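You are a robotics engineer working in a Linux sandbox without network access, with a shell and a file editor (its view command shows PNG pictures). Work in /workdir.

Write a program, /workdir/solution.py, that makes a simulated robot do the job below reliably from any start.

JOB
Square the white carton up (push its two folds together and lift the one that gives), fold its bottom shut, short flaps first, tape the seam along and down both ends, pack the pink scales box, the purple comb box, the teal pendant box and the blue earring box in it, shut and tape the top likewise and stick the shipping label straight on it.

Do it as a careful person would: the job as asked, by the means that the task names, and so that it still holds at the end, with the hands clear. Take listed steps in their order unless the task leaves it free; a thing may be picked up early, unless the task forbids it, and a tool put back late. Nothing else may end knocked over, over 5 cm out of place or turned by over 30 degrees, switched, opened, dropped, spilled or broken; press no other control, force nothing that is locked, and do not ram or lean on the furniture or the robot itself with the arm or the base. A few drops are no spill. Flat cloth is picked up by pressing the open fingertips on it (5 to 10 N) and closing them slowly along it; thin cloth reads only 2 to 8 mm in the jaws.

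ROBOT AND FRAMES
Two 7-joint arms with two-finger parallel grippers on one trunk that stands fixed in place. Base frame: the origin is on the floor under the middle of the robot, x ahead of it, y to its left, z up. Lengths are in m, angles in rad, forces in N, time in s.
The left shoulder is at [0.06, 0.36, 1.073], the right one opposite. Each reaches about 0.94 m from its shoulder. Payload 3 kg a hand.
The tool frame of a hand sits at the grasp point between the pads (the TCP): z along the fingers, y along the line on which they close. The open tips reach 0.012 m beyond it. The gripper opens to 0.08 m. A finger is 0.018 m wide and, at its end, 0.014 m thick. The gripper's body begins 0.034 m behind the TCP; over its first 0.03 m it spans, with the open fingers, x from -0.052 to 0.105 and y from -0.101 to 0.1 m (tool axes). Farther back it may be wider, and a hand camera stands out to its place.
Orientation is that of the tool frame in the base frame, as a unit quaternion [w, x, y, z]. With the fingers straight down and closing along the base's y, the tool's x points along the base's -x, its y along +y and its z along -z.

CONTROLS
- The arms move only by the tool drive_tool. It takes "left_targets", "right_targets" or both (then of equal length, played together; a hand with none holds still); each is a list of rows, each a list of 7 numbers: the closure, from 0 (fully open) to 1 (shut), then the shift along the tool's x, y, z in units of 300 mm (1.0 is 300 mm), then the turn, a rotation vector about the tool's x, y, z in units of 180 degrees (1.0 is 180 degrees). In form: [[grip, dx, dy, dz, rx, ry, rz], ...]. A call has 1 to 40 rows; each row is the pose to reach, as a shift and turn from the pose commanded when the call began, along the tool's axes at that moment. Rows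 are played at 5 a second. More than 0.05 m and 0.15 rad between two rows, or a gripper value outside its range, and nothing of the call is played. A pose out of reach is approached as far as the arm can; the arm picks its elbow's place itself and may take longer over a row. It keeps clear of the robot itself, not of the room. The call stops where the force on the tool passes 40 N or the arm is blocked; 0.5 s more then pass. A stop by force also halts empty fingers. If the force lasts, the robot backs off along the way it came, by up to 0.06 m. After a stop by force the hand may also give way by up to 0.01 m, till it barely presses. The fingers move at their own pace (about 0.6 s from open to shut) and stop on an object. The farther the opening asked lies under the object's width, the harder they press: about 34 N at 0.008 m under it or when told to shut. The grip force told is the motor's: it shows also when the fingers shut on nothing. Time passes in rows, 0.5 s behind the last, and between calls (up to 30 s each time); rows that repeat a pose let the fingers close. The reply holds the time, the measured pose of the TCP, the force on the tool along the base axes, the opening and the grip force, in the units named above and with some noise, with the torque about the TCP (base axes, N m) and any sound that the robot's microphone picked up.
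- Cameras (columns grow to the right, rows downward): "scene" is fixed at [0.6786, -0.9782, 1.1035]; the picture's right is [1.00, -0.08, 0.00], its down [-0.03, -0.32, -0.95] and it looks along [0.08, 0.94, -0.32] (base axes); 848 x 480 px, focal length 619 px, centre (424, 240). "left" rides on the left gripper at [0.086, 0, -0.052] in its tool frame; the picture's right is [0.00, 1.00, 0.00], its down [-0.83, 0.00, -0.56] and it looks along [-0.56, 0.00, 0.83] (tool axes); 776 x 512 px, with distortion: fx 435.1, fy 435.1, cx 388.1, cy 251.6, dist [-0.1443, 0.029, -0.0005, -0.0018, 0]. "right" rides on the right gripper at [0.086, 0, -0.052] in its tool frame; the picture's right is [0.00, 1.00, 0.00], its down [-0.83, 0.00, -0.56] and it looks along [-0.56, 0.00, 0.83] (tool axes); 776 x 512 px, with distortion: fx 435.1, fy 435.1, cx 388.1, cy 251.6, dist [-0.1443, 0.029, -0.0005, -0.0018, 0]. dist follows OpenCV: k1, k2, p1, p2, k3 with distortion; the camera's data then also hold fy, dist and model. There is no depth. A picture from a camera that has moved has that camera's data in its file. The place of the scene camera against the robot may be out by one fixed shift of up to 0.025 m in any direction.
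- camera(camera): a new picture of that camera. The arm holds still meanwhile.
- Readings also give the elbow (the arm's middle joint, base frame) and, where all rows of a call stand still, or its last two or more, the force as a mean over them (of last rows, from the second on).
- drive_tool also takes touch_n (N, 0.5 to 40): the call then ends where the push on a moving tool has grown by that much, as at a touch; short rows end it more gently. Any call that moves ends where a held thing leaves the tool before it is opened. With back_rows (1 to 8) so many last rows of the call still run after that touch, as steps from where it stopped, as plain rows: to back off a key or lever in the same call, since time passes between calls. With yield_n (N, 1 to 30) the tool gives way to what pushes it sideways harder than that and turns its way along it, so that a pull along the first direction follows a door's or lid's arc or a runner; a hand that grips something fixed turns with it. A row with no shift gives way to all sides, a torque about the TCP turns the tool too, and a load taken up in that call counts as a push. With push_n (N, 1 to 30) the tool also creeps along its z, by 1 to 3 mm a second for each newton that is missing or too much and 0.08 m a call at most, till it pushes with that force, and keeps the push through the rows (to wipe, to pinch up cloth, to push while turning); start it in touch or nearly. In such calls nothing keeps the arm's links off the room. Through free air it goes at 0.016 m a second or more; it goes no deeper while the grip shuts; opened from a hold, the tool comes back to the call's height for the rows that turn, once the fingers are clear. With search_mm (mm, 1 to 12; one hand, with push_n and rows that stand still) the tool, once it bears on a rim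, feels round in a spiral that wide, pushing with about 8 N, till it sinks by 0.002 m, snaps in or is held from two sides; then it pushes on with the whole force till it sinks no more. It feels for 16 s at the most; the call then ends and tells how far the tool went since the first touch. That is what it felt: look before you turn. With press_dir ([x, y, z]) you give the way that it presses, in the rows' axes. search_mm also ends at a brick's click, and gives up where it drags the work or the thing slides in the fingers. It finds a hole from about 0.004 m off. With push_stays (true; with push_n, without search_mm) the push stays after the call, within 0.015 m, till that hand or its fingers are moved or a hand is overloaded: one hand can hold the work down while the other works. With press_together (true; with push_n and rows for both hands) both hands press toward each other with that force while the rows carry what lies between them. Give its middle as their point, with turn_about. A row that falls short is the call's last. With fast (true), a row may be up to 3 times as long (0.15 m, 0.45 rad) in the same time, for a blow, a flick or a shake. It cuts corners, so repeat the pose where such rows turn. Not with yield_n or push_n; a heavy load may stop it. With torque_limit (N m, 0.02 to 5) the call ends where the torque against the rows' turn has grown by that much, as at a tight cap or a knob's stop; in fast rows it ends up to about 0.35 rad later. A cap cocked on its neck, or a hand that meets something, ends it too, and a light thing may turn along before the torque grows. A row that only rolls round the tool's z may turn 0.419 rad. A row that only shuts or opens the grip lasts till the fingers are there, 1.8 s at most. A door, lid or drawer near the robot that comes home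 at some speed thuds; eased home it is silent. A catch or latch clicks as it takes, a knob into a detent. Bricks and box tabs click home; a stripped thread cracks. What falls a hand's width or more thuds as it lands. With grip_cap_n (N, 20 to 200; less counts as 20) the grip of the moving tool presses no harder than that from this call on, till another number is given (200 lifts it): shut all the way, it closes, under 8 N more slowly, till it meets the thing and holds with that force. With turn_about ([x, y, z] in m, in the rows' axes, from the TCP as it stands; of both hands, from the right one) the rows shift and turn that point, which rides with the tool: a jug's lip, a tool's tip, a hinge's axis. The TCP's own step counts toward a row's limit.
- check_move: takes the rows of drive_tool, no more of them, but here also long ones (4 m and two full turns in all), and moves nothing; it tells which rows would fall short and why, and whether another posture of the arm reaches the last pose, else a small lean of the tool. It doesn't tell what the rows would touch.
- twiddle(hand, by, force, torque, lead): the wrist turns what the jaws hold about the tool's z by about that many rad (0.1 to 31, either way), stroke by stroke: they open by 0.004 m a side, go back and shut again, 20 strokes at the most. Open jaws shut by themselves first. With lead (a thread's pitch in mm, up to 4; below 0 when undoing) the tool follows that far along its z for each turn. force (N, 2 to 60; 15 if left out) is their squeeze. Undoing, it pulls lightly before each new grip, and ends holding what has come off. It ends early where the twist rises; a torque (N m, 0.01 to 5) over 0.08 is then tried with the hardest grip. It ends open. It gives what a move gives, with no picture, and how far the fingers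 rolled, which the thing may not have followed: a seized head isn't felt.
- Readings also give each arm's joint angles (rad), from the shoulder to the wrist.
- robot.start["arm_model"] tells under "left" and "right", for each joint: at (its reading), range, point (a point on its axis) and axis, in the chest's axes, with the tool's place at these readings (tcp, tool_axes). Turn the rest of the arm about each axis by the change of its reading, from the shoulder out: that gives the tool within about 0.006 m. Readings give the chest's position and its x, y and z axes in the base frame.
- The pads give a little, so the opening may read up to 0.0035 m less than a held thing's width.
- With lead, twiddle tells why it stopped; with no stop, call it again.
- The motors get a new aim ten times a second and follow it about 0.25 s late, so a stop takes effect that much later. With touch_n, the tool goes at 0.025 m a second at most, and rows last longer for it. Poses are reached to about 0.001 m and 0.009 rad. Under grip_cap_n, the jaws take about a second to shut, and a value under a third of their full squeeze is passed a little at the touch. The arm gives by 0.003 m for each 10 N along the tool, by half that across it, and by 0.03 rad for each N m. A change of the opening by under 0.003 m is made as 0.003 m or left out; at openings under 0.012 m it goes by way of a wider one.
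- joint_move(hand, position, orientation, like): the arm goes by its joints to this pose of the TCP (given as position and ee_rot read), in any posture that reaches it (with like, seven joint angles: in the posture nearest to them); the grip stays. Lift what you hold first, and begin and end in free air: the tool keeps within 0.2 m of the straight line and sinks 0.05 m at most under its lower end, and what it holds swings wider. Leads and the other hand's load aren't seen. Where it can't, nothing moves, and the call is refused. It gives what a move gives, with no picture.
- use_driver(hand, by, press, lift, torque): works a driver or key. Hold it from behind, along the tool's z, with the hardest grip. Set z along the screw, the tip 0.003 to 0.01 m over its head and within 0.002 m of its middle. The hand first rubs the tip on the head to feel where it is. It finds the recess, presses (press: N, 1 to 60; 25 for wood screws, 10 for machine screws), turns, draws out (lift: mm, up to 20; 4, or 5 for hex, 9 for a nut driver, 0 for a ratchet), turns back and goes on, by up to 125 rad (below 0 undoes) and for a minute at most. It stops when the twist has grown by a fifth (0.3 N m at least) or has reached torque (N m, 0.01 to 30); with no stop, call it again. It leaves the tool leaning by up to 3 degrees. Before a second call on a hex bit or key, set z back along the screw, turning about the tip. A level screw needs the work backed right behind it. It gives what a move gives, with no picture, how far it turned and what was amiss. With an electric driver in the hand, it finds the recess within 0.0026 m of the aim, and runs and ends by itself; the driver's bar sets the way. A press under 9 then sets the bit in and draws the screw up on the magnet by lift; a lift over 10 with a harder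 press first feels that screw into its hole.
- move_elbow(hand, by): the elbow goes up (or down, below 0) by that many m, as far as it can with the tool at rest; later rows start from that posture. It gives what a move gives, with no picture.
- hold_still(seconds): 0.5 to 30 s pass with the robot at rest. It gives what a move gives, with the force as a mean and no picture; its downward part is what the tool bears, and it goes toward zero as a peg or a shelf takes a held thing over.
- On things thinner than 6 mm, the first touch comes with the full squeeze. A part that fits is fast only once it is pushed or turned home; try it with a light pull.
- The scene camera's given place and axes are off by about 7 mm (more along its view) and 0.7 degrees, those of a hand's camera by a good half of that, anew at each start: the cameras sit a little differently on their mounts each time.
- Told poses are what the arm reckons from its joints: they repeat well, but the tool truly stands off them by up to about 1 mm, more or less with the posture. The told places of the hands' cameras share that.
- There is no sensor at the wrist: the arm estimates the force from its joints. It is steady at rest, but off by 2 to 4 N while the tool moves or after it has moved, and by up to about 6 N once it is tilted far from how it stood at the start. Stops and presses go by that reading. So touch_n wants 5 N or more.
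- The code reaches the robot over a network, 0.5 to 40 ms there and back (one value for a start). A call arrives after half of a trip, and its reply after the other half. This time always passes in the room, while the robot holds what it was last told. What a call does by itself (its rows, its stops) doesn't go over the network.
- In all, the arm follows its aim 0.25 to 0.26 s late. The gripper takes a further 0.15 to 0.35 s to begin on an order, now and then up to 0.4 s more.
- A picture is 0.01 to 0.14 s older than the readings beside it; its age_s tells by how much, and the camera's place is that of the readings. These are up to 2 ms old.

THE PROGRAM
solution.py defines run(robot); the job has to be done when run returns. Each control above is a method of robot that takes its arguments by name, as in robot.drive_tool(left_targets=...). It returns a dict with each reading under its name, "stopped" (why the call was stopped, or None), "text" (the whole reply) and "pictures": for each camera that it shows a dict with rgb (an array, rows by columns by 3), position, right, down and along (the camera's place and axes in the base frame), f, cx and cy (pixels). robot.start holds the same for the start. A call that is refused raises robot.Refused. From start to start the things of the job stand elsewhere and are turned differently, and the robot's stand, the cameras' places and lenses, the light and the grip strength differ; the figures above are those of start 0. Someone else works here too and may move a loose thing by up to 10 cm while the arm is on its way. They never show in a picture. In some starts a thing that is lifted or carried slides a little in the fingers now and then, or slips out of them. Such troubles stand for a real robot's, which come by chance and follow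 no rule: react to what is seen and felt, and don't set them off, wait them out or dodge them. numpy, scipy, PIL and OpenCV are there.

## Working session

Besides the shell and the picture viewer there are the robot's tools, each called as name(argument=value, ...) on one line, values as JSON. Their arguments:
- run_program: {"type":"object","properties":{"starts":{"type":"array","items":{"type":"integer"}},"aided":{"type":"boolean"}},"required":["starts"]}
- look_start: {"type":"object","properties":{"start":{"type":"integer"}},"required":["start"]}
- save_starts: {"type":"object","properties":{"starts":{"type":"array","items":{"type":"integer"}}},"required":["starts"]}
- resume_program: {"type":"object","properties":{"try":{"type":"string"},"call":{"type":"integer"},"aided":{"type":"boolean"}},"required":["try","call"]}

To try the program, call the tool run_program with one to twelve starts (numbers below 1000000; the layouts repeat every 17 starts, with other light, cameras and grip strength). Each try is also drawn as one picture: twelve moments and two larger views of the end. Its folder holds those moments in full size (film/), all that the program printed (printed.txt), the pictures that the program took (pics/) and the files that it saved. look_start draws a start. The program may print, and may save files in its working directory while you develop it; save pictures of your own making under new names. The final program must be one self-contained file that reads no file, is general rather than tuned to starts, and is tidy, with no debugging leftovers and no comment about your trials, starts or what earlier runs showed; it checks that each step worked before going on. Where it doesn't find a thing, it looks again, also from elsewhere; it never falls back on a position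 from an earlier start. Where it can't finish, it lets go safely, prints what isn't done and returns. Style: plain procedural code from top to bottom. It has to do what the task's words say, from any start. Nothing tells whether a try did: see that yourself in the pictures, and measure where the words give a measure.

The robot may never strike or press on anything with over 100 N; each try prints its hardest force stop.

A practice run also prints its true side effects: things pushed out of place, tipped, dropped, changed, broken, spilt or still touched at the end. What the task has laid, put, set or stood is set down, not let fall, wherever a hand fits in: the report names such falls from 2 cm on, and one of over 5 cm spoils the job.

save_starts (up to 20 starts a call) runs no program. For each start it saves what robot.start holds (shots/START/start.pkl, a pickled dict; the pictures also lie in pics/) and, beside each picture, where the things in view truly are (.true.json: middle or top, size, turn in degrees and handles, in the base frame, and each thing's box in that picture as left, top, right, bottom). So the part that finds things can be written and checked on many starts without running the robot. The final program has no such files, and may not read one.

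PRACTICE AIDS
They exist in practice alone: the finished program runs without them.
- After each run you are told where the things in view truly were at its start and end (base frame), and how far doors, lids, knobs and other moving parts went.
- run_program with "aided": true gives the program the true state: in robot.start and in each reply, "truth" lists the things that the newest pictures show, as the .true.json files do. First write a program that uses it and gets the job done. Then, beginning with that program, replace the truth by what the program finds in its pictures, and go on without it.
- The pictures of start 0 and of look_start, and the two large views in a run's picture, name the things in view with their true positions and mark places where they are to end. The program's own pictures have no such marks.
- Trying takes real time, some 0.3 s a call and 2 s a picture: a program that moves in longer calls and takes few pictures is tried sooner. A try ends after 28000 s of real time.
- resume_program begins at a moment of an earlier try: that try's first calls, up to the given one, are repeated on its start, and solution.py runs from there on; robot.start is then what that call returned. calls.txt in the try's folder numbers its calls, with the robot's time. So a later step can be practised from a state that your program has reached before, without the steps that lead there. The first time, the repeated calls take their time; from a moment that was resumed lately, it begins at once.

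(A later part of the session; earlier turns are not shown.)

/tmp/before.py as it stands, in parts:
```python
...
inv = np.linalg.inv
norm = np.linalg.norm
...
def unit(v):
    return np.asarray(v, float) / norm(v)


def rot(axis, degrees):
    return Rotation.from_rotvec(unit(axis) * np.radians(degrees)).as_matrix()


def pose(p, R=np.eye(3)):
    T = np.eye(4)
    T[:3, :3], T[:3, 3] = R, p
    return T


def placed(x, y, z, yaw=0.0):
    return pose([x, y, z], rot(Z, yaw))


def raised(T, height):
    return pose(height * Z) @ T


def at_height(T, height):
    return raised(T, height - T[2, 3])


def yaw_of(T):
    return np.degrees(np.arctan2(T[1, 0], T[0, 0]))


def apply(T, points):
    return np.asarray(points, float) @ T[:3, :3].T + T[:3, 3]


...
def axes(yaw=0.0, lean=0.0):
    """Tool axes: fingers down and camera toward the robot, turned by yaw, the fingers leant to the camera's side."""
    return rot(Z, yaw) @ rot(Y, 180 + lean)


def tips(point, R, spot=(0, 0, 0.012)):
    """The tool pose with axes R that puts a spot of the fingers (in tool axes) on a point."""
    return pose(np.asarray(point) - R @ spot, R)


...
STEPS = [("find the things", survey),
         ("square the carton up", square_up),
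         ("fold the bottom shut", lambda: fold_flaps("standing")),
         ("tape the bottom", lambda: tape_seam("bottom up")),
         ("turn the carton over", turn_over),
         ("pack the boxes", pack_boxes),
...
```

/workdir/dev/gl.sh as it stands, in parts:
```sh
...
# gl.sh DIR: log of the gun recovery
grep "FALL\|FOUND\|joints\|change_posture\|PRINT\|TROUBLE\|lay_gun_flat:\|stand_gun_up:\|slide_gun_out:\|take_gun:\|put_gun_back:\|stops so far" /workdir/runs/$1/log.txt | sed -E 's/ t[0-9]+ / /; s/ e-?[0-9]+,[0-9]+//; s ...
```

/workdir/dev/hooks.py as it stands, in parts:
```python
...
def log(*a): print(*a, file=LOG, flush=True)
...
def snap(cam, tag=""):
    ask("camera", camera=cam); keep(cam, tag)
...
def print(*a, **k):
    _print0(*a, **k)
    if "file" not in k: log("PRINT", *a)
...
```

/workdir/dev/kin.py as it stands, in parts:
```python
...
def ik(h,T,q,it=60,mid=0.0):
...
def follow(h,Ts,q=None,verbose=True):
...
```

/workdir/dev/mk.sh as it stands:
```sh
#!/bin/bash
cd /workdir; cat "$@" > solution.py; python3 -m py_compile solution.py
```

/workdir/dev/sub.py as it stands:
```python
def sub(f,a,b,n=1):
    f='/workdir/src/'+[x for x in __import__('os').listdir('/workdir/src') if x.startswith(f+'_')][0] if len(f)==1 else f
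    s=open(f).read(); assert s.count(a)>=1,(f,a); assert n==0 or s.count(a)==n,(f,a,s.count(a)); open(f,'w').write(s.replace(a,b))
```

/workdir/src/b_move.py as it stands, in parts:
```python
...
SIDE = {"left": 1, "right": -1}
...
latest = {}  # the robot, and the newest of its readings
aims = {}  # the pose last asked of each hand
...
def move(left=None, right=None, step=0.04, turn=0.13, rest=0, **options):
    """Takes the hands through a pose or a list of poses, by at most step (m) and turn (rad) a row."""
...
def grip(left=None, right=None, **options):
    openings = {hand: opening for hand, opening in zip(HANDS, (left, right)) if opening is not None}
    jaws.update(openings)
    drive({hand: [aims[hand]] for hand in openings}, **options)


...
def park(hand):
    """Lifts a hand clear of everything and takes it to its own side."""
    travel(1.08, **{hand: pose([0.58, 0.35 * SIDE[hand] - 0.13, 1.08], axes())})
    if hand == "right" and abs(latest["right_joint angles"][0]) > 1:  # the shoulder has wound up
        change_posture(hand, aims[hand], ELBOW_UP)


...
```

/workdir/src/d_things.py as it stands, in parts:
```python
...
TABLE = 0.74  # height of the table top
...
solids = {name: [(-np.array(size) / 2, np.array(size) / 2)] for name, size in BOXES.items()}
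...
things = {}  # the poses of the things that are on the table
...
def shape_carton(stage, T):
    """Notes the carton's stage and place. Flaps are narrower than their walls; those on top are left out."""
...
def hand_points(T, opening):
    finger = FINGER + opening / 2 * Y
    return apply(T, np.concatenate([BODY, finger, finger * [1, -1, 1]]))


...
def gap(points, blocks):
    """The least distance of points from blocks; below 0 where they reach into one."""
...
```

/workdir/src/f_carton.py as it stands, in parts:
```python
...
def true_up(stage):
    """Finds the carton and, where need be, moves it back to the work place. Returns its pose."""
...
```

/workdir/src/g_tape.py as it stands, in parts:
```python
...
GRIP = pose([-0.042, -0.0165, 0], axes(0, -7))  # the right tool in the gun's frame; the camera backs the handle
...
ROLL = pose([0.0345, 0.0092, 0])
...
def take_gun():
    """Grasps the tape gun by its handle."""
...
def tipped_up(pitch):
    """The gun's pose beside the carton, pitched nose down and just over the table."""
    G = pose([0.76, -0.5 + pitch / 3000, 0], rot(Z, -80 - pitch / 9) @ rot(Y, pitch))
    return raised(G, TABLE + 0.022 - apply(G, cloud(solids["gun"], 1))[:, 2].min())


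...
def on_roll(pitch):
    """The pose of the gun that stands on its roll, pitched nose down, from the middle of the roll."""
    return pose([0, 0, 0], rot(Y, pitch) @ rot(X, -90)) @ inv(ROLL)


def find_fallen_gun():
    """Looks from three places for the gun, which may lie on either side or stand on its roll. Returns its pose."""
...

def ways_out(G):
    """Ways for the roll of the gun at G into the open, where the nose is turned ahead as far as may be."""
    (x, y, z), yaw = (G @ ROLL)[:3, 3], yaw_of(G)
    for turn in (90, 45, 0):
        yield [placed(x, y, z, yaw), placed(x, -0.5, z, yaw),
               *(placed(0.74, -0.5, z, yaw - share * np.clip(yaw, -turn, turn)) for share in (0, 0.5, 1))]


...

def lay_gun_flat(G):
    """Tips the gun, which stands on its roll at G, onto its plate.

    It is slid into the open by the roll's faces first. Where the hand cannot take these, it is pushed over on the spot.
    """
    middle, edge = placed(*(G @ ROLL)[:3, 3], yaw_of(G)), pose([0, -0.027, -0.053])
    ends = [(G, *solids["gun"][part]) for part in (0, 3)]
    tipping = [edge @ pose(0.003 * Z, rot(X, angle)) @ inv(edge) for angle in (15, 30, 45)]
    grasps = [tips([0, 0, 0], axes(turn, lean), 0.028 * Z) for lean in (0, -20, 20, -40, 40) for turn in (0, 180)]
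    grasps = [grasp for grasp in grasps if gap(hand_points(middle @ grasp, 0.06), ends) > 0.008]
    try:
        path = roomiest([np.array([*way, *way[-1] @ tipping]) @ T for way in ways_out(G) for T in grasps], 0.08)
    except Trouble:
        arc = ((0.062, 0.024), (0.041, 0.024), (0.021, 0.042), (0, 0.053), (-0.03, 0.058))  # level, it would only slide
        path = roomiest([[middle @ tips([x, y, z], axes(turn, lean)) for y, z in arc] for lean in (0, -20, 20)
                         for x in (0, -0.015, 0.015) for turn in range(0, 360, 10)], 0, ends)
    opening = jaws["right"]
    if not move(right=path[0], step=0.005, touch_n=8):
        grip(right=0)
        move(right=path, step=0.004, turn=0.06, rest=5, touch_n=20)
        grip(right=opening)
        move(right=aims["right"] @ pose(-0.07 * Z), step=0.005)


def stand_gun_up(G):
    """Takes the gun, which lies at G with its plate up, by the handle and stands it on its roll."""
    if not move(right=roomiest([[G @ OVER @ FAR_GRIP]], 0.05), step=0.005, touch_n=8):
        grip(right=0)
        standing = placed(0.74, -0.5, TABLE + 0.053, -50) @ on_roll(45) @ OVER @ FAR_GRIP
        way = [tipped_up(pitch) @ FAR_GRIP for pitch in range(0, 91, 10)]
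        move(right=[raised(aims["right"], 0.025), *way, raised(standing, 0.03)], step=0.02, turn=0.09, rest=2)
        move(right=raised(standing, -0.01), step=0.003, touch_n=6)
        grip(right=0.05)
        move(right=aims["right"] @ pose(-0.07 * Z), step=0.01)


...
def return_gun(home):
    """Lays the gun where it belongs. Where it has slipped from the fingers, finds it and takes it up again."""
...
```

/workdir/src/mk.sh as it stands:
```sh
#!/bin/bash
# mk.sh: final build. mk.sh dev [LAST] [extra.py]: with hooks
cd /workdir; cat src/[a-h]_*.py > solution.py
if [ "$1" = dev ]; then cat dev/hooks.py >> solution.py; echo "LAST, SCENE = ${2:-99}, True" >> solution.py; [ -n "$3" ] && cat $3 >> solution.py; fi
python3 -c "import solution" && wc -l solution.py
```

```bash
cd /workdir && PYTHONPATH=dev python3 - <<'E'
from sub import sub
sub('b','''def travel(height, **goals):
    """Takes hands up to a height, across and down to their goals in free air."""
    move(**{hand: [at_height(T, max(height, T[2, 3])) for T in (aims[hand], goal)] + [goal]
''','''def stretch(hand, T):
    """The line from the shoulder to the wrist, with the tool at T."""
    return apply(T, [0, 0, -0.21]) - latest["chest position"] - [0.06, 0.36 * SIDE[hand], 0]


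def reachable(hand, T):
    return norm(stretch(hand, T)) < 0.795


def overhead(hand, T, height):
    """The pose above T at a height, drawn in where the arm is too short for it."""
    T = at_height(T, max(height, T[2, 3]))
    return pose(min(0.8 - norm(stretch(hand, T)), 0) * unit(stretch(hand, T))) @ T


def travel(height, **goals):
    """Takes hands up to a height, across and down to their goals in free air."""
    move(**{hand: [overhead(hand, aims[hand], height), overhead(hand, goal, height), goal]
''')
sub('b','''

def reachable(hand, T):
    shoulder = latest["chest position"] + np.array([0.06, 0.36 * SIDE[hand], 0])
    return norm(apply(T, [0, 0, -0.21]) - shoulder) < 0.795
''','')
E
tail -32 src/b_move.py; grep "#### STEP [34]\|PRINT" runs/103_start7[34]/log.txt
cat > dev/x_up.py <<'E'

# experiment: put the gun upside down, then recover
def go():
    shape_carton("bottom up", things["carton"]); S = raised(true_up("bottom up"), 0.0535); park("left"); home = None
    for end in ((0.74, -0.48, 110), (0.7, -0.52, 200), (0.72, -0.46, 270)):
        log("#### FALL", end)
        take_gun(); home = things["gun"] if home is None else home
        move(right=raised(aims["right"], 0.025), step=0.01)
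        move(right=[tipped_up(q) for q in np.linspace(0, 90, 10)] @ GRIP, step=0.02, turn=0.09, rest=2)
        standing = placed(0.68, -0.46, TABLE + 0.053, 180) @ on_roll(45) @ GRIP
        move(right=raised(standing, 0.03), step=0.02, turn=0.09, rest=2)
        move(right=raised(standing, -0.01), step=0.003, touch_n=6)
        grip(right=0.05); move(right=aims["right"] @ pose(-0.07 * Z), step=0.01); park("right"); grip(right=0.08)
        G = find_fallen_gun()
        middle, edge = placed(*(G @ ROLL)[:3, 3], yaw_of(G)), pose([0, 0.027, -0.053])
        last = placed(end[0], end[1], middle[2, 3], end[2])
        ends = [(G, *solids["gun"][part]) for part in (0, 3)]
        T = max((tips([0, 0, 0], axes(180, lean), 0.028 * Z) for lean in (0, -20, 20, -40, 40)), key=lambda T: min(0.012, gap(hand_points(middle @ T, 0.06), ends)))
        try:
            travel(1.04, right=raised(middle @ T, 0.06))
            move(right=middle @ T, step=0.005, touch_n=8); grip(right=0)
            move(right=[last @ T] + [last @ edge @ pose(0.003 * Z, rot(X, -a)) @ inv(edge) @ T for a in (15, 30, 45)], step=0.008, turn=0.06, touch_n=20)
            grip(right=0.08); move(right=aims["right"] @ pose(-0.07 * Z), step=0.005)
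        except Trouble as t: log("PRINT setup", t)
        snap("scene", "fell")
        return_gun(home); park("right")
        snap("scene", "back")
STEPS[3] = ("fall", go)
FROM = "103_start73"
E
src/mk.sh dev 4 dev/x_up.py
```

```text
        move(left=at_height(aims["left"], max(1.08, aims["left"][2, 3])))
        change_posture("left", at_height(goal, 1.08), ELBOW_IN)


def stretch(hand, T):
    """The line from the shoulder to the wrist, with the tool at T."""
    return apply(T, [0, 0, -0.21]) - latest["chest position"] - [0.06, 0.36 * SIDE[hand], 0]


def reachable(hand, T):
    return norm(stretch(hand, T)) < 0.795


def overhead(hand, T, height):
    """The pose above T at a height, drawn in where the arm is too short for it."""
    T = at_height(T, max(height, T[2, 3]))
    return pose(min(0.8 - norm(stretch(hand, T)), 0) * unit(stretch(hand, T))) @ T


def travel(height, **goals):
    """Takes hands up to a height, across and down to their goals in free air."""
    move(**{hand: [overhead(hand, aims[hand], height), overhead(hand, goal, height), goal]
            for hand, goal in goals.items()}, rest=1)
    for hand in goals:
        settle(hand)


def park(hand):
    """Lifts a hand clear of everything and takes it to its own side."""
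    travel(1.08, **{hand: pose([0.58, 0.35 * SIDE[hand] - 0.13, 1.08], axes())})
    if hand == "right" and abs(latest["right_joint angles"][0]) > 1:  # the shoulder has wound up
        change_posture(hand, aims[hand], ELBOW_UP)
runs/103_start73/log.txt:#### STEP 3 tape the bottom at call 82 t183 real 196
runs/103_start73/log.txt:#### STEP 4 turn the carton over at call 191 t412 real 494
runs/103_start73/log.txt:PRINT Laying the gun down, because a held thing slipped out of the fingers.
runs/103_start74/log.txt:#### STEP 3 tape the bottom at call 121 t268 real 271
runs/103_start74/log.txt:#### STEP 4 turn the carton over at call 222 t482 real 549
1590 solution.py
```

```bash
cd /workdir && sed -i 's/103_start73/103_start74/' dev/x_up.py && src/mk.sh dev 4 dev/x_up.py
```

```text
1590 solution.py
```

resume_program(try="103_start74", call=121, aided=true)

```text
start 74: the program crashed; ended at 415 s after 71 calls; force stops 0; side effects: none; picture: runs/108_start74/film.png
truly, at the start (base frame, m): white carton middle [0.716, -0.161, 0.742], turned -72.0 degrees; pink scales box middle [0.587, 0.134, 0.756], turned -123.0 degrees; white carton inside top [0.673, -0.175, 0.828], turned -72.0 degrees; purple comb box middle [0.715, 0.101, 0.752], turned -136.0 degrees; teal pendant box middle [0.576, 0.246, 0.754], turned 39.0 degrees; blue earring box middle [0.77, 0.283, 0.755], turned 155.0 degrees; shipping label middle [0.85, 0.099, 0.815], turned -79.0 degrees; white carton front bottom flap middle [0.626, -0.191, 0.742], turned to 0.0 degrees (shut 90.0, open 0.0); white carton left bottom flap middle [0.619, -0.156, 0.749], turned to 0.0 degrees (shut 90.0, open 0.0); white carton back bottom flap middle [0.68, -0.352, 0.752], turned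 to 0.0 degrees (shut 90.0, open 0.0); white carton left wall middle [0.704, -0.128, 0.749], turned to 2.0 degrees (shut 90.0, open 0.0); white carton back wall middle [0.769, -0.322, 0.752], turned to 178.0 degrees (shut 90.0, open 0.0); white carton right bottom flap middle [0.695, -0.384, 0.745], turned to -0.0 degrees (shut 90.0, open 0.0); white carton right wall middle [0.78, -0.356, 0.745], turned to 2.0 degrees (shut 90.0, open 0.0); white carton left top flap middle [0.79, -0.099, 0.749], turned to 0.0 degrees (shut 90.0, open 0.0); white carton front top flap middle [0.805, -0.132, 0.742], turned to 0.0 degrees (shut 90.0, open 0.0)
truly, at the end (base frame, m): white carton middle [0.634, -0.051, 0.876], turned -179.0 degrees; pink scales box middle [0.587, 0.134, 0.756], turned -123.0 degrees; purple comb box middle [0.713, 0.16, 0.752], turned -159.0 degrees; teal pendant box middle [0.576, 0.246, 0.754], turned 39.0 degrees; blue earring box middle [0.77, 0.283, 0.755], turned 155.0 degrees; shipping label middle [0.85, 0.099, 0.815], turned -79.0 degrees; white carton back bottom flap middle [0.643, -0.194, 0.957], turned to 45.8 degrees (shut 90.0, open 0.0); white carton front bottom flap middle [0.635, -0.082, 0.957], turned to 46.0 degrees (shut 90.0, open 0.0); teal tape gun middle [0.829, -0.389, 0.769], turned 156.0 degrees; white carton back wall middle [0.644, -0.225, 0.876], turned to 87.9 degrees (shut 90.0, open 0.0); white carton left bottom flap middle [0.718, -0.138, 0.921], turned to 93.1 degrees (shut 90.0, open 0.0); white carton right bottom flap middle [0.56, -0.138, 0.924], turned to 88.9 degrees (shut 90.0, open 0.0); white carton left wall middle [0.761, -0.135, 0.876], turned to 92.1 degrees (shut 90.0, open 0.0); white carton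 back top flap middle [0.644, -0.224, 0.783], turned to 0.3 degrees (shut 90.0, open 0.0); white carton front top flap middle [0.634, -0.052, 0.783], turned to 0.8 degrees (shut 90.0, open 0.0); white carton right wall middle [0.517, -0.141, 0.876], turned to 92.1 degrees (shut 90.0, open 0.0)
truly, parts that move: white carton front bottom flap turns from 90 (shut) to 0 (open) degrees: 0 at the start, 0 to 89.7 on the way, 46 at the end; white carton left bottom flap turns from 90 (shut) to 0 (open) degrees: 0 at the start, 0 to 159.8 on the way, 93.1 at the end; white carton back bottom flap turns from 90 (shut) to 0 (open) degrees: 0 at the start, 0 to 89.5 on the way, 45.8 at the end; white carton left wall turns from 90 (shut) to 0 (open) degrees: 2 at the start, 2 to 135 on the way, 92.1 at the end; white carton back wall turns from 90 (shut) to 0 (open) degrees: 178 at the start, 45 to 178 on the way, 87.9 at the end; white carton right bottom flap turns from 90 (shut) to 0 (open) degrees: -0 at the start, -0 to 152.4 on the way, 88.9 at the end; white carton right wall turns from 90 (shut) to 0 (open) degrees: 2 at the start, 2 to 135 on the way, 92.1 at the end; white carton left top flap turns from 90 (shut) to 0 (open) degrees: 0 at the start, 0 to 0.1 on the way, 0.1 at the end
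The tape gun is not free yet, because the arm stopped: a pose is out of reach.
The tape gun is not free yet, because the arm stopped: a pose is out of reach.
The tape gun is not free yet, because the arm stopped: a pose is out of reach.
The tape gun is not free yet, because the arm stopped: a pose is out of reach.
The tape gun is not free yet, because the arm stopped: a pose is out of reach.
The tape gun is not free yet, because the arm stopped: a pose is out of reach.
The tape gun is not free yet, because the arm stopped: a pose is out of reach.
The tape gun is left where it fell.
The tape gun is not back yet, because the arm stopped: a pose is out of reach.
The tape gun is not free yet, because the arm stopped: a pose is out of reach.
The tape gun is not free yet, because the arm stopped: a pose is out of reach.
The tape gun is not free yet, because the arm stopped: a pose is out of reach.
The tape gun is not free yet, because the arm stopped: a pose is out of reach.
The tape gun is not free yet, because the arm stopped: a pose is out of reach.
The tape gun is not free yet, because the arm stopped: a pose is out of reach.
The tape gun is not free yet, because the arm stopped: a pose is out of reach.
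The tape gun is not free yet, because the arm stopped: a pose is out of reach.
The tape gun is left where it fell.
Traceback (most recent call last):
  File "solution.py", line 1549, in run
    step()
    ~~~~^^
  File "solution.py", line 1587, in go
    return_gun(home); park("right")
    ~~~~~~~~~~^^^^^^
  File "solution.py", line 1325, in return_gun
    del things["gun"]
        ~~~~~~^^^^^^^
KeyError: 'gun'
```

```bash
cd /workdir && grep -v "^   pic\|^   fit\|grip:170\|settle\|find_fallen_gun/travel\|hover/\|see gun" runs/108_start74/log.txt | sed -n '/#### FALL/,$p' | sed -E 's/ T-?[0-9.]+//; s/, /,/g; s/C\[[^;]*;? ?//' | grep -v "^     = *$" | cut -c1-300 | sed -n '14,50p'; ls runs/108_start74 runs/108_start74/film; tail -5 runs/108_start74/calls.txt
```

```text
     = gun[.699 -.461 .826] y-180.0 t90
     = gun[.691 -.461 .827] y-180.0 t90
143 t316 go:1574 r[719,-529,874] F[2,1,-2] w50.0 e-53,100
     = gun[.807 -.494 .789] y168.0 t90
144 t324 park/travel:217 r[579,-480,1080] F[0,0,0] w50.0 e-36,139
145 t326 park/change_posture:186 l[580,220,1080] F[1,0,0] w50.0 e36,139 r[580,-480,1080] F[-1,-2,1] T-0.17 w50.0 e-37,139
   joints [-0.32 -0.05  0.09  2.1   0.01  1.09 -0.24]
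FOUND [ 0.804 -0.492  0.79 ] yaw 168 pitch -20 up 0 ([0.807,-0.494,0.789],168.0)
154 t347 go/travel:217 r[707,-448,1035] F[0,-1,0] w80.0 e-41,115 right hand out of reach,approached as far as the arm can: row 8 (row 8: the arm is stretched; short by 0.027 m and 0.105 rad)
PRINT setup the arm stopped: a pose is out of reach
158 t352 park/travel:217 l[580,220,1080] F[1,1,0] w50.0 e36,139
159 t352 park/travel:217 r[705,-448,1046] F[1,-2,-2] w50.0 e-41,116 right hand out of reach,approached as far as the arm can: row 1 (row 1: the arm is stretched; short by 0.012 m and 0.0 rad)
PRINT The tape gun is not free yet,because the arm stopped: a pose is out of reach.
160 t353 park/travel:217 r[704,-447,1050] F[2,-2,-1] w50.0 e-41,116 right hand out of reach,approached as far as the arm can: row 1 (row 1: the arm is stretched; short by 0.03 m and 0.0 rad)
PRINT The tape gun is not free yet,because the arm stopped: a pose is out of reach.
161 t354 park/travel:217 r[703,-447,1053] F[1,-1,-1] w50.0 e-41,116 right hand out of reach,approached as far as the arm can: row 1 (row 1: the arm is stretched; short by 0.027 m and 0.0 rad)
PRINT The tape gun is not free yet,because the arm stopped: a pose is out of reach.
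162 t355 park/travel:217 r[702,-448,1057] F[0,0,-1] w50.0 e-41,116 right hand out of reach,approached as far as the arm can: row 1 (row 1: the arm is stretched; short by 0.023 m and 0.0 rad)
PRINT The tape gun is not free yet,because the arm stopped: a pose is out of reach.
163 t355 park/travel:217 r[701,-447,1061] F[0,1,-1] w50.0 e-41,116 right hand out of reach,approached as far as the arm can: row 1 (row 1: the arm is stretched; short by 0.019 m and 0.0 rad)
PRINT The tape gun is not free yet,because the arm stopped: a pose is out of reach.
164 t356 park/travel:217 r[700,-447,1065] F[0,0,-1] w50.0 e-41,117 right hand out of reach,approached as far as the arm can: row 1 (row 1: the arm is stretched; short by 0.014 m and 0.0 rad)
PRINT The tape gun is not free yet,because the arm stopped: a pose is out of reach.
165 t357 park/travel:217 r[698,-446,1072] F[1,-1,-2] w50.0 e-41,118 right hand out of reach,approached as far as the arm can: row 1 (row 1: the arm is stretched; short by 0.008 m and 0.0 rad)
PRINT The tape gun is not free yet,because the arm stopped: a pose is out of reach.
166 t360 park/travel:217 r[580,-480,1080] F[0,0,-1] w50.0 e-37,139
   joints [-0.27 -0.04  0.04  2.1   0.    1.09 -0.23]
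FOUND [ 0.804 -0.492  0.79 ] yaw 168 pitch -20 up 0 ([0.807,-0.494,0.789],168.0)
175 t387 roomiest/travel:217 r[760,-548,888] F[-1,0,1] w0.0 e-47,116
176 t390 free_gun/lay_gun_flat:1275 r[760,-548,828] F[1,1,2] w0.0 e-47,113
178 t398 free_gun/lay_gun_flat:1277 r[779,-459,862] F[0,0,-1] w0.0 e-44,115
     = gun[.829 -.389 .769] y156.0 t0
180 t402 free_gun/lay_gun_flat:1279 r[792,-472,919] F[0,0,0] w0.0 e-43,110 right hand out of reach,approached as far as the arm can: row 13 (row 13: the arm is stretched; short by 0.006 m and 0.0 rad)
PRINT The tape gun is left where it fell.
181 t404 park/travel:217 r[768,-466,1053] F[2,-2,-2] w0.0 e-43,117 right hand out of reach,approached as far as the arm can: row 4 (row 4: the arm is stretched; short by 0.02 m and 0.0 rad)
PRINT The tape gun is not back yet,because the arm stopped: a pose is out of reach.
184 t407 park/travel:217 l[580,220,1080] F[-1,0,-1] w50.0 e35,139
runs/108_start74:
calls.txt
ck.pkl
film
film.png
log.txt
pics
printed.txt
solution.py
v001_scene_step3.json
v001_scene_step3.png
v002_left_locate_carton.json
v002_left_locate_carton.png
v003_right_locate_carton.json
v003_right_locate_carton.png
v004_right_locate.json
v004_right_locate.png
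v005_right_hover.json
v005_right_hover.png
v006_right_hover.json
v006_right_hover.png
v007_right_find_fallen_gun.json
v007_right_find_fallen_gun.png
v008_right_find_fallen_gun.json
v008_right_find_fallen_gun.png
v009_right_find_fallen_gun.json
v009_right_find_fallen_gun.png
v010_scene_fell.json
v010_scene_fell.png
v011_right_find_fallen_gun.json
v011_right_find_fallen_gun.png
v012_right_find_fallen_gun.json
v012_right_find_fallen_gun.png
v013_right_find_fallen_gun.json
v013_right_find_fallen_gun.png

runs/108_start74/film:
00_0s.png
01_36s.png
02_55s.png
03_83s.png
04_101s.png
05_136s.png
06_160s.png
07_203s.png
08_243s.png
09_302s.png
10_347s.png
11_415s.png
188 411.8 s drive_tool
189 412.7 s drive_tool
190 413.6 s drive_tool
191 414.5 s drive_tool
192 415.4 s drive_tool
```

```bash
cd /workdir && cat dev/mc.py | head -40; (time python3 dev/mc.py 2>&1 | tail -8) 2>&1 | cut -c1-200; cat src/e_boxes.py | sed -n '1,120p'
```

```text
import sys; sys.path.insert(0,'/workdir/dev')
from plan import *
import plan
rng=np.random.default_rng(0); st={}
def disturb(name):
    if name!=st['who']: return False
    st['who']=None
    for _ in range(200):
        a,d=rng.uniform(0,2*np.pi),rng.uniform(.05,.1); B=things[name]; T=placed(B[0,3]+d*np.cos(a),B[1,3]+d*np.sin(a),B[2,3],yaw_of(B)+rng.uniform(-15,15))
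        bl=[b for b in others(name) if not (b[0] is things['label'] and b[1][2]>-0.01)]
        if all(gap(apply(between(B,T,s),cloud(solids[name])),bl)>0.002 for s in (.3,.6,1)) and T[0,3]>0.58 and T[0,3]<0.9 and T[1,3]<0.43:
            things[name]=T; st['log'].append('moved %s %s'%(name,T[:2,3].round(3))); return True
    return False
def fake(name,path):
    if disturb(name): return
    a=things[name]; T=path[-1]@inv(path[0])@a; things[name]=placed(*(T[:2,3]+rng.normal(0,.002,2)),T[2,3],yaw_of(a)+(yaw_of(T)-yaw_of(a)+180)%360*0+((yaw_of(T)-yaw_of(a)+180)%360-180)*rng.uniform(.6,1)); st['log'].append('drag %s %s'%(name,things[name][:2,3].round(3))); st['n']+=1
vt.drag_box=fake
def trial(s,seed):
    global rng; rng=np.random.default_rng([s,seed]); setup(s); st.update(who=list(BOXES)[seed%4],log=[],n=0)
    try: lay_out()
    except Done: pass
    shape_carton('open',WORK@placed(*rng.normal(0,.003,2),0))
    for n in BOXES:
        for i in range(10):
            if box_grasp(n,things[n],others(n)) is None: fake(*next_drag(n,[],True))
            elif not disturb(n): break
        else: raise Trouble('loop '+n)
        del things[n]
if __name__=='__main__':
  part=int(sys.argv[1]); N=int(sys.argv[2]); bad=tot=drags=0; t00=time.time()
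  for s in range(17):
    for seed in range(N):
        if (s+seed)%2!=part: continue
        tot+=1
        try: trial(s,seed)
        except Trouble as e:
            bad+=1; print(s,seed,e,st['log'],flush=True); pickle.dump((dict(things),dict(solids)),open('dev/mc_%d_%d.pkl'%(s,seed),'wb'))
        drags+=st['n']
  print('bad',bad,'of',tot,'drags',drags,'time %.0f'%(time.time()-t00))
Traceback (most recent call last):
  File "/workdir/dev/mc.py", line 30, in <module>
    part=int(sys.argv[1]); N=int(sys.argv[2]); bad=tot=drags=0; t00=time.time()
             ~~~~~~~~^^^
IndexError: list index out of range

real	0m0.587s
user	0m0.691s
sys	0m0.046s


# ---------------------------------------------------------------- the boxes

WORK = placed(0.645, -0.138, 0)  # where the erect carton stands: both hands reach all round it
CARRY = 0.98  # a height at which a held box passes over the open flaps

# The hand fits into the carton only across its middle, 0.028 m to one side, so the boxes are stacked there. For each:
# that side, where its middle goes across the carton, how high its bottom is, and how far above that it is held.
STACK = {"pink": (1, 0, 0.004, 0.023), "purple": (1, 0, 0.036, 0.016),
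         "teal": (-1, -0.036, 0.06, 0.016), "blue": (1, 0.036, 0.06, 0.016)}


def other_boxes(name):
    return [other for other in BOXES if other in things and other != name]


def box_gap(name, blocks):
    return gap(apply(things[name], cloud(solids[name])), blocks)


def box_grasp(name, B, blocks, room=0.006):
    """The grasp with the most room for the left hand on a box at B, or None. The wrist keeps off the open flaps."""
    side, across, _, hold = STACK[name]
    best = None
    for yaw in yaw_of(B) + np.arange(-360, 361, 180):
        T = tips([*B[:2, 3], TABLE + hold], axes(yaw), (0.028 - side * across, 0, 0))
        in_reach = -170 < yaw < 70 and reachable("left", T) and reachable("left", at_height(T, CARRY))
        if in_reach and T[1, 3] > WORK[1, 3] + 0.23:
            free = min(gap(hand_points(T, BOXES[name][1] + 0.016), blocks), 0.02 - abs(yaw - 60 * side) * 1e-5)
            if free > room:
                best, room = T, free
    return best


def drag_path(name, keep_out, to_grasp):
    """Tool poses that slide a box under two fingertips out of keep_out and, if asked, to where it can be grasped."""
    B, blocks, outline = things[name], others(name), cloud(solids[name])
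    x, y, z = B[:3, 3]
    length, _, height = BOXES[name]

    def is_free(T):
        points = hand_points(T, 0.02)
        return (-170 < np.degrees(to_numbers(T)[5]) < 70 and reachable("left", T)
                and min(gap(points, blocks), points[:, 2].min() - TABLE) > 0.008)

    spots = [(tilt, tips(apply(B, [end * (length / 2 - 0.022), across, height / 2]), axes(yaw, lean) @ rot(X, tilt),
                         (-0.009 * np.sign(lean), 0.024 * np.sign(tilt), 0.012)))
             for across in (0, -0.012, 0.012)
             for lean, tilt in ((0, 0), (-15, 0), (20, 0), (-30, 0), (0, -15), (0, 15), (-25, -15), (-25, 15), (40, 0))
             for end in (0, -1, 1) for yaw in (0, -30, 30, -60, 60, -90, -120, -150)]
    spots = [(tilt, T) for tilt, T in spots if is_free(T) and is_free(raised(T, 0.05))]
    shifts = np.arange(-0.2, 0.201, 0.02)
    changes = sorted(((dx, dy, turn) for dx in shifts for dy in shifts for turn in range(-60, 61, 30)),
                     key=lambda change: np.hypot(*change[:2]) + abs(change[2]) / 1500)
    room = min(0.005, box_gap(name, blocks) - 0.001)
    for dx, dy, turn in changes:
        goal = placed(x + dx, y + dy, z, yaw_of(B) + turn)
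        if x + dx < min(x, 0.62) or y + dy > max(y, 0.32) or gap(apply(goal, outline), blocks + keep_out) < 0.012:
            continue
        slides = [between(B, goal, share) for share in np.linspace(0, 1, 9)]
        if all(gap(apply(T, outline), blocks) > room for T in slides) and (
                not to_grasp or box_grasp(name, goal, blocks + keep_out, 0.012) is not None):
            for tilt, spot in spots:  # a tilted hand bears with one finger, which cannot turn the box
                path = [T @ inv(B) @ spot for T in slides]
                if not (tilt and turn) and all(map(is_free, path[::-1])):
                    return path
    return None


def next_drag(name, keep_out, to_grasp):
    """The box to slide, and its path: the given box if it can go, else the nearest one that can make way for it."""
    for wanted in sorted({True, to_grasp}, reverse=True):
        path = drag_path(name, keep_out, wanted)
        if path:
            return name, path
    middle = things[name][:3, 3]
    for size in (1, 0.7):
        around = [(pose(middle), size * np.array([-0.11, -0.2, -1]), size * np.array([0.11, 0.16, 0.005]))]
        for other in sorted(other_boxes(name), key=lambda other: norm(things[other][:2, 3] - middle[:2])):
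            path = box_gap(other, around) < 0 and drag_path(other, keep_out + around, False)
            if path:
                return other, path
    raise Trouble(f"there is no room to take the {name} box")


def hover(name, hand, T, height):
    """Goes to T and looks again. True if the thing is still about where it was."""
    before = things[name]
    travel(height, **{hand: T})
    if see(name, [look(hand)]) and norm((things[name] - before)[:3, 3]) < 0.02:
        return close(before, things[name], 0.008, 8)
    move(**{hand: at_height(T, height)})
    locate(name, hand, height)
    return False


def drag_box(name, path):
    before = things[name]
    grip(left=0.02)
    if not hover(name, "left", raised(path[0], 0.04), CARRY):
        return
    path = [pose(things[name][:3, 3] - before[:3, 3]) @ T for T in path]
    move(left=raised(path[0], 0.01), step=0.01, touch_n=6)
    if move(left=raised(path[0], -0.006), step=0.002, touch_n=5):
        height = aims["left"][2, 3] - 0.0025
        try:
            move(left=[at_height(T, height) for T in path], step=0.008, turn=0.06, rest=1)
            things[name] = path[-1] @ inv(path[0]) @ things[name]
        except Trouble as trouble:
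            print(f"The {name} box did not slide all the way, because {trouble}.")
    move(left=raised(aims["left"], 0.05))
    locate(name, "left")


def clear_boxes(keep_out):
    """Slides the boxes out of the given blocks."""
    for _ in range(12):
        name = min(BOXES, key=lambda name: box_gap(name, keep_out))
        if box_gap(name, keep_out) > 0:
```

```bash
cd /workdir && (python3 dev/mc.py 0 4 > dev/mc0_old.txt 2>&1 & python3 dev/mc.py 1 4 > dev/mc1_old.txt 2>&1; wait); cut -c1-150 dev/mc?_old.txt
PYTHONPATH=dev python3 - <<'E'
from sub import sub
sub('b','''    """The line from the shoulder to the wrist, with the tool at T."""
    return apply(T, [0, 0, -0.21]) - latest["chest position"] - [0.06, 0.36 * SIDE[hand], 0]
''','''    """The line from the shoulder to the wrist, which is set off from the axis of the tool at T. Its limit is 0.72."""
    line = apply(T, [0, 0, -0.207]) - latest["chest position"] - [0.06, 0.36 * SIDE[hand], 0]
    return line - 0.088 * unit(line - line @ T[:3, 2] * T[:3, 2])
''')
sub('b','norm(stretch(hand, T)) < 0.795','norm(stretch(hand, T)) < 0.709')
sub('b','min(0.8 - norm','min(0.712 - norm')
sub('g','''                    del things["gun"]
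                    return park("right")''','''                    things.pop("gun", None)
                    return park("right")''')
E
cat > dev/t2.py <<'E'
exec(open('/workdir/dev/vt.py').read())
import kin
latest["chest position"]=np.array([0,0,1.073])
for yaw,lean,z in ((0,0,.76),(0,0,1.08),(0,30,1.0),(0,-30,1.0),(0,-40,.82),(90,20,1.05),(140,20,1.05),(0,-60,.9)):
    q=kin.follow('right',[pose([.58,-.48,1.08],axes()),pose([.55,-.45,z],axes(yaw,lean))],verbose=False)[-1][0]
    for x in np.arange(.55,1.2,.003):
        T=pose([x,-.45,z],axes(yaw,lean)); q,e=kin.ik('right',T,q,60)
        if e>.001: break
    print(yaw,lean,z,'x %.3f new %.3f old %.3f'%(x,norm(stretch('right',T)),norm(apply(T,[0,0,-.21])-[.06,-.36,1.073])))
E
python3 dev/t2.py
```

```text
bad 0 of 34 drags 85 time 193
bad 0 of 34 drags 82 time 199
0 0 0.76 x 0.856 new 0.721 old 0.808
0 0 1.08 x 0.832 new 0.722 old 0.807
0 30 1.0 x 0.733 new 0.721 old 0.791
0 -30 1.0 x 0.955 new 0.723 old 0.803
0 -40 0.82 x 0.961 new 0.721 old 0.777
90 20 1.05 x 0.850 new 0.722 old 0.809
140 20 1.05 x 0.904 new 0.722 old 0.809
0 -60 0.9 x 0.640 new 0.390 old 0.414
```

```bash
cd /workdir && (python3 dev/mc.py 0 4 > dev/mc0_new.txt 2>&1 & python3 dev/mc.py 1 4 > dev/mc1_new.txt 2>&1; wait); cut -c1-200 dev/mc?_new.txt
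python3 - <<'E'
import re
g=open('/workdir/src/g_tape.py').read()
f=g[g.index('def lay_gun_flat'):g.index('def stand_gun_up')]
f=f.replace('def lay_gun_flat','def lay_over').replace('[0, -0.027, -0.053]','[0, 0.027, -0.053]').replace('rot(X, angle)','rot(X, -angle)').replace('ways_out(G)','[[middle, placed(*END_AT[:2], middle[2, 3], END_AT[2])]]')
open('/workdir/dev/x_up.py','w').write('\n'+f+'''
# experiment: put the gun upside down, then recover
END_AT = [0, 0, 0]
def go():
    shape_carton("bottom up", things["carton"]); S = raised(true_up("bottom up"), 0.0535); park("left"); home = None
    for END_AT[:] in ((0.72, -0.48, 100), (0.72, -0.52, 130), (0.7, -0.5, 60)):
        log("#### FALL", END_AT)
        take_gun(); home = things["gun"] if home is None else home
        move(right=raised(aims["right"], 0.025), step=0.01)
        move(right=[tipped_up(q) for q in np.linspace(0, 90, 10)] @ GRIP, step=0.02, turn=0.09, rest=2)
        standing = placed(0.7, -0.42, TABLE + 0.053, 125) @ on_roll(45) @ GRIP
        move(right=raised(standing, 0.03), step=0.02, turn=0.09, rest=2)
        move(right=raised(standing, -0.01), step=0.003, touch_n=6)
        grip(right=0.05); move(right=aims["right"] @ pose(-0.07 * Z), step=0.01); park("right"); grip(right=0.08)
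        try: lay_over(find_fallen_gun())
        except Trouble as t: log("PRINT setup", t)
        snap("scene", "fell")
        return_gun(home); park("right")
        snap("scene", "back")
STEPS[3] = ("fall", go)
FROM = "103_start74"
''')
E
src/mk.sh dev 4 dev/x_up.py
```

```text
bad 0 of 34 drags 85 time 220
bad 0 of 34 drags 82 time 223
1608 solution.py
```

resume_program(try="103_start74", call=121, aided=true)

```text
start 74: the program ran to its end; ended at 1183 s after 312 calls; force stops 0; side effects: none; picture: runs/109_start74/film.png
truly, at the start (base frame, m): white carton middle [0.716, -0.161, 0.742], turned -72.0 degrees; pink scales box middle [0.587, 0.134, 0.756], turned -123.0 degrees; white carton inside top [0.673, -0.175, 0.828], turned -72.0 degrees; purple comb box middle [0.715, 0.101, 0.752], turned -136.0 degrees; teal pendant box middle [0.576, 0.246, 0.754], turned 39.0 degrees; blue earring box middle [0.77, 0.283, 0.755], turned 155.0 degrees; shipping label middle [0.85, 0.099, 0.815], turned -79.0 degrees; white carton front bottom flap middle [0.626, -0.191, 0.742], turned to 0.0 degrees (shut 90.0, open 0.0); white carton left bottom flap middle [0.619, -0.156, 0.749], turned to 0.0 degrees (shut 90.0, open 0.0); white carton back bottom flap middle [0.68, -0.352, 0.752], turned to 0.0 degrees (shut 90.0, open 0.0); white carton left wall middle [0.704, -0.128, 0.749], turned to 2.0 degrees (shut 90.0, open 0.0); white carton back wall middle [0.769, -0.322, 0.752], turned to 178.0 degrees (shut 90.0, open 0.0); white carton right bottom flap middle [0.695, -0.384, 0.745], turned to -0.0 degrees (shut 90.0, open 0.0); white carton right wall middle [0.78, -0.356, 0.745], turned to 2.0 degrees (shut 90.0, open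 0.0); white carton left top flap middle [0.79, -0.099, 0.749], turned to 0.0 degrees (shut 90.0, open 0.0); white carton front top flap middle [0.805, -0.132, 0.742], turned to 0.0 degrees (shut 90.0, open 0.0)
truly, at the end (base frame, m): white carton middle [0.641, -0.04, 0.876], turned -176.0 degrees; pink scales box middle [0.587, 0.134, 0.756], turned -123.0 degrees; teal pendant box middle [0.576, 0.246, 0.754], turned 39.0 degrees; shipping label middle [0.85, 0.099, 0.815], turned -79.0 degrees; white carton front bottom flap middle [0.643, -0.071, 0.957], turned to 45.9 degrees (shut 90.0, open 0.0); white carton back bottom flap middle [0.656, -0.182, 0.957], turned to 45.8 degrees (shut 90.0, open 0.0); white carton back wall middle [0.658, -0.213, 0.876], turned to 88.0 degrees (shut 90.0, open 0.0); teal tape gun middle [0.746, -0.554, 0.769], turned 13.0 degrees; white carton right bottom flap middle [0.571, -0.13, 0.924], turned to 88.8 degrees (shut 90.0, open 0.0); white carton front top flap middle [0.641, -0.04, 0.783], turned to 0.9 degrees (shut 90.0, open 0.0); white carton right wall middle [0.528, -0.134, 0.876], turned to 92.0 degrees (shut 90.0, open 0.0); white carton back top flap middle [0.658, -0.213, 0.783], turned to 0.2 degrees (shut 90.0, open 0.0); white carton left wall middle [0.771, -0.119, 0.876], turned to 92.0 degrees (shut 90.0, open 0.0); label feeder middle [0.876, 0.104, 0.777], turned -79.0 degrees
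truly, parts that move: white carton front bottom flap turns from 90 (shut) to 0 (open) degrees: 0 at the start, 0 to 46 on the way, 45.9 at the end; white carton left bottom flap turns from 90 (shut) to 0 (open) degrees: 0 at the start, 0 to 93.1 on the way, 93 at the end; white carton back bottom flap turns from 90 (shut) to 0 (open) degrees: 0 at the start, 0 to 45.8 on the way, 45.8 at the end; white carton left wall turns from 90 (shut) to 0 (open) degrees: 2 at the start, 2 to 92.1 on the way, 92 at the end; white carton back wall turns from 90 (shut) to 0 (open) degrees: 178 at the start, 87.9 to 178 on the way, 88 at the end; white carton right bottom flap turns from 90 (shut) to 0 (open) degrees: -0 at the start, -0 to 88.9 on the way, 88.8 at the end; white carton right wall turns from 90 (shut) to 0 (open) degrees: 2 at the start, 2 to 92.1 on the way, 92 at the end; white carton left top flap turns from 90 (shut) to 0 (open) degrees: 0 at the start, 0 to 0.1 on the way, 0.1 at the end
The tape gun is not free yet, because a held thing slipped out of the fingers.
```

```bash
cd /workdir && grep "FALL\|FOUND\|PRINT\|TROUBLE\|stand_gun_up:\|lay_gun_flat:\|lay_over:\|put_gun_back:.*TOUCH\|^     =" runs/109_start74/log.txt | sed -n '/#### FALL/,$p' | awk '/^     =/{if(keep)print; next} {keep=($0~/stand_gun_up|lay_over|lay_gun_flat/); print}' | sed -E 's/ t[0-9]+ / /; s/ T-?[0-9.]+//; s/, /,/g; s/ Bb=[^;]*//; s/ e-?[0-9]+,[0-9]+//' | cut -c1-150
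```

```text
#### FALL [0.72,-0.48,100]
FOUND [ 0.706 -0.429  0.825] yaw 126 pitch 50 up 0 ([0.705,-0.429,0.827],125.0)
156 go/lay_over:1581 r[692,-409,819] F[-3,-2,-1] w80.0
     = gun[.706 -.43 .827] y125.0 t90
     = gun[.705 -.431 .827] y126.0 t90
158 go/lay_over:1583 r[656,-482,818] F[-1,-2,-4] w54.0
     = C[.641 -.04 .876] y-176.0; gun[.653 -.508 .822] y62.0 t135
159 go/lay_over:1583 r[656,-482,818] F[-1,-2,-4] w54.0
     = gun[.639 -.523 .801] y46.0 t139
161 go/lay_over:1585 r[606,-466,865] F[0,-2,-1] w80.0
     = gun[.619 -.522 .767] y57.0 t176
     = C[.641 -.04 .876] y-176.0
     = C[.641 -.04 .876] y-176.0
FOUND [ 0.62  -0.523  0.767] yaw 57 pitch -4 up -1 ([0.619,-0.522,0.767],57.0)
178 free_gun/stand_gun_up:1285 r[576,-562,768] F[-1,-1,-2] w50.0
     = gun[.62 -.523 .767] y57.0 t176
180 free_gun/stand_gun_up:1289 r[736,-442,828] F[0,-1,0] w0.0 stopped in row 35 (right hand): the held thing left the tool; the commanded pose is now 
     = gun[.732 -.495 .767] y-80.0 t175
PRINT The tape gun is not free yet,because a held thing slipped out of the fingers.
FOUND [ 0.733 -0.492  0.767] yaw -82 pitch -4 up -1 ([0.736,-0.493,0.767],-81.0)
191 free_gun/stand_gun_up:1285 r[740,-432,768] F[1,-1,-1] w49.5
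     = gun[.742 -.489 .767] y-81.0 t176
     = gun[.73 -.49 .768] y-82.0 t177
193 free_gun/stand_gun_up:1289 r[723,-471,938] F[2,0,-5] w22.0
     = gun[.726 -.478 .88] y-44.0 t98
194 free_gun/stand_gun_up:1289 r[706,-468,906] F[1,-1,-4] w22.0
     = gun[.726 -.485 .854] y-48.0 t89
195 free_gun/stand_gun_up:1290 r[706,-467,879] F[2,1,-5] w22.0 TOUCH
     = gun[.726 -.484 .827] y-48.0 t89
     = gun[.731 -.488 .827] y-50.0 t90
197 free_gun/stand_gun_up:1292 r[648,-508,884] F[2,-1,-1] w50.0
     = C[.641 -.04 .876] y-176.0
     = C[.641 -.04 .876] y-176.0
FOUND [ 0.732 -0.485  0.825] yaw -48 pitch 50 up 0 ([0.731,-0.488,0.827],-50.0)
211 free_gun/lay_gun_flat:1276 r[749,-504,819] F[0,0,-1] w80.0
     = gun[.73 -.487 .827] y-49.0 t90
     = gun[.732 -.484 .827] y-47.0 t90
213 free_gun/lay_gun_flat:1278 r[700,-551,818] F[2,0,-7] w54.0
     = gun[.679 -.534 .825] y-10.0 t45
     = gun[.66 -.535 .806] y2.0 t42
215 free_gun/lay_gun_flat:1280 r[681,-600,864] F[2,0,-2] w80.0
     = gun[.654 -.579 .769] y-1.0 t0
     = C[.641 -.04 .876] y-176.0
     = C[.641 -.04 .876] y-176.0
FOUND [ 0.656 -0.578  0.769] yaw -0 pitch -0 up 1 None
238 return_gun/put_gun_back:1055 r[708,-581,769] F[-1,-1,-2] w22.0 TOUCH
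#### FALL [0.72,-0.52,130]
FOUND [ 0.707 -0.429  0.825] yaw 125 pitch 50 up 0 ([0.705,-0.428,0.827],125.0)
271 go/lay_over:1581 r[693,-409,820] F[0,-3,3] w80.0
     = gun[.706 -.429 .827] y125.0 t90
     = gun[.705 -.43 .827] y126.0 t90
273 go/lay_over:1583 r[682,-540,825] F[-2,-1,-5] w54.0
     = gun[.693 -.562 .83] y102.0 t120
274 go/lay_over:1583 r[665,-554,818] F[0,-2,-4] w54.0
     = gun[.676 -.577 .822] y93.0 t135
     = gun[.671 -.598 .801] y76.0 t139
276 go/lay_over:1585 r[614,-566,865] F[-1,0,-2] w80.0
     = gun[.637 -.593 .767] y89.0 t175
     = gun[.638 -.594 .767] y89.0 t176
     = gun[.636 -.593 .767] y89.0 t175
     = gun[.637 -.594 .767] y89.0 t176
     = gun[.635 -.595 .767] y89.0 t176
     = gun[.635 -.594 .767] y89.0 t176
     = gun[.632 -.595 .767] y89.0 t175
     = gun[.632 -.595 .767] y88.0 t175
     = gun[.631 -.595 .767] y88.0 t175
     = C[.641 -.04 .876] y-176.0
     = gun[.632 -.596 .767] y88.0 t176
     = C[.641 -.04 .876] y-176.0
FOUND [ 0.635 -0.595  0.767] yaw 87 pitch -4 up -1 None
295 free_gun/stand_gun_up:1285 r[615,-652,768] F[1,-1,0] w49.5
     = gun[.635 -.599 .767] y87.0 t176
297 free_gun/stand_gun_up:1289 r[734,-444,820] F[3,0,-5] w22.0
     = gun[.725 -.498 .809] y-80.0 t173
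298 free_gun/stand_gun_up:1289 r[711,-469,914] F[0,0,-5] w22.0
     = gun[.725 -.481 .863] y-48.0 t93
299 free_gun/stand_gun_up:1289 r[706,-467,906] F[2,-1,-6] w22.0
     = gun[.725 -.483 .857] y-49.0 t90
300 free_gun/stand_gun_up:1290 r[706,-467,876] F[0,2,-4] w22.0 TOUCH
     = gun[.725 -.482 .827] y-49.0 t90
     = gun[.73 -.487 .827] y-49.0 t90
302 free_gun/stand_gun_up:1292 r[648,-507,883] F[1,0,-2] w50.0
     = C[.641 -.04 .876] y-176.0
     = C[.641 -.04 .876] y-176.0
FOUND [ 0.73  -0.486  0.825] yaw -52 pitch 50 up 0 ([0.73,-0.487,0.827],-49.0)
313 free_gun/lay_gun_flat:1276 r[745,-506,820] F[1,2,0] w80.0 TOUCH
     = gun[.729 -.486 .827] y-49.0 t90
     = gun[.731 -.488 .827] y-49.0 t90
     = C[.641 -.04 .876] y-176.0
     = C[.641 -.04 .876] y-176.0
FOUND [ 0.731 -0.484  0.825] yaw -47 pitch 50 up 0 ([0.731,-0.488,0.827],-49.0)
324 free_gun/lay_gun_flat:1276 r[748,-502,819] F[0,0,-1] w80.0
     = gun[.729 -.486 .827] y-49.0 t90
     = gun[.731 -.482 .827] y-47.0 t90
326 free_gun/lay_gun_flat:1278 r[699,-550,818] F[3,-1,-6] w54.0
     = gun[.678 -.533 .825] y-11.0 t45
     = gun[.673 -.537 .813] y-9.0 t40
328 free_gun/lay_gun_flat:1280 r[681,-600,865] F[0,-2,-1] w80.0
     = gun[.657 -.574 .769] y-16.0 t0
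     = C[.641 -.04 .876] y-176.0
     = C[.641 -.04 .876] y-176.0
FOUND [ 0.659 -0.571  0.769] yaw -15 pitch -0 up 1 None
349 return_gun/put_gun_back:1055 r[710,-580,769] F[0,-2,-2] w22.0 TOUCH
#### FALL [0.7,-0.5,60]
FOUND [ 0.729 -0.415  0.825] yaw 124 pitch 50 up 0 ([0.729,-0.414,0.827],124.0)
384 go/lay_over:1581 r[659,-421,828] F[0,0,0] w0.0
386 go/lay_over:1583 r[735,-370,863] F[0,-1,0] w0.0
     = gun[.845 -.328 .769] y154.0 t0
388 go/lay_over:1585 r[722,-350,929] F[1,-2,0] w0.0
     = C[.641 -.04 .876] y-176.0
     = C[.641 -.04 .876] y-176.0
FOUND [ 0.843 -0.326  0.769] yaw 155 pitch -0 up 1 ([0.845,-0.328,0.769],154.0)
FOUND [ 0.747 -0.533  0.769] yaw 86 pitch -0 up 1 ([0.747,-0.538,0.769],85.0)
426 return_gun/put_gun_back:1055 r[709,-581,769] F[1,0,-3] w22.0 TOUCH
```

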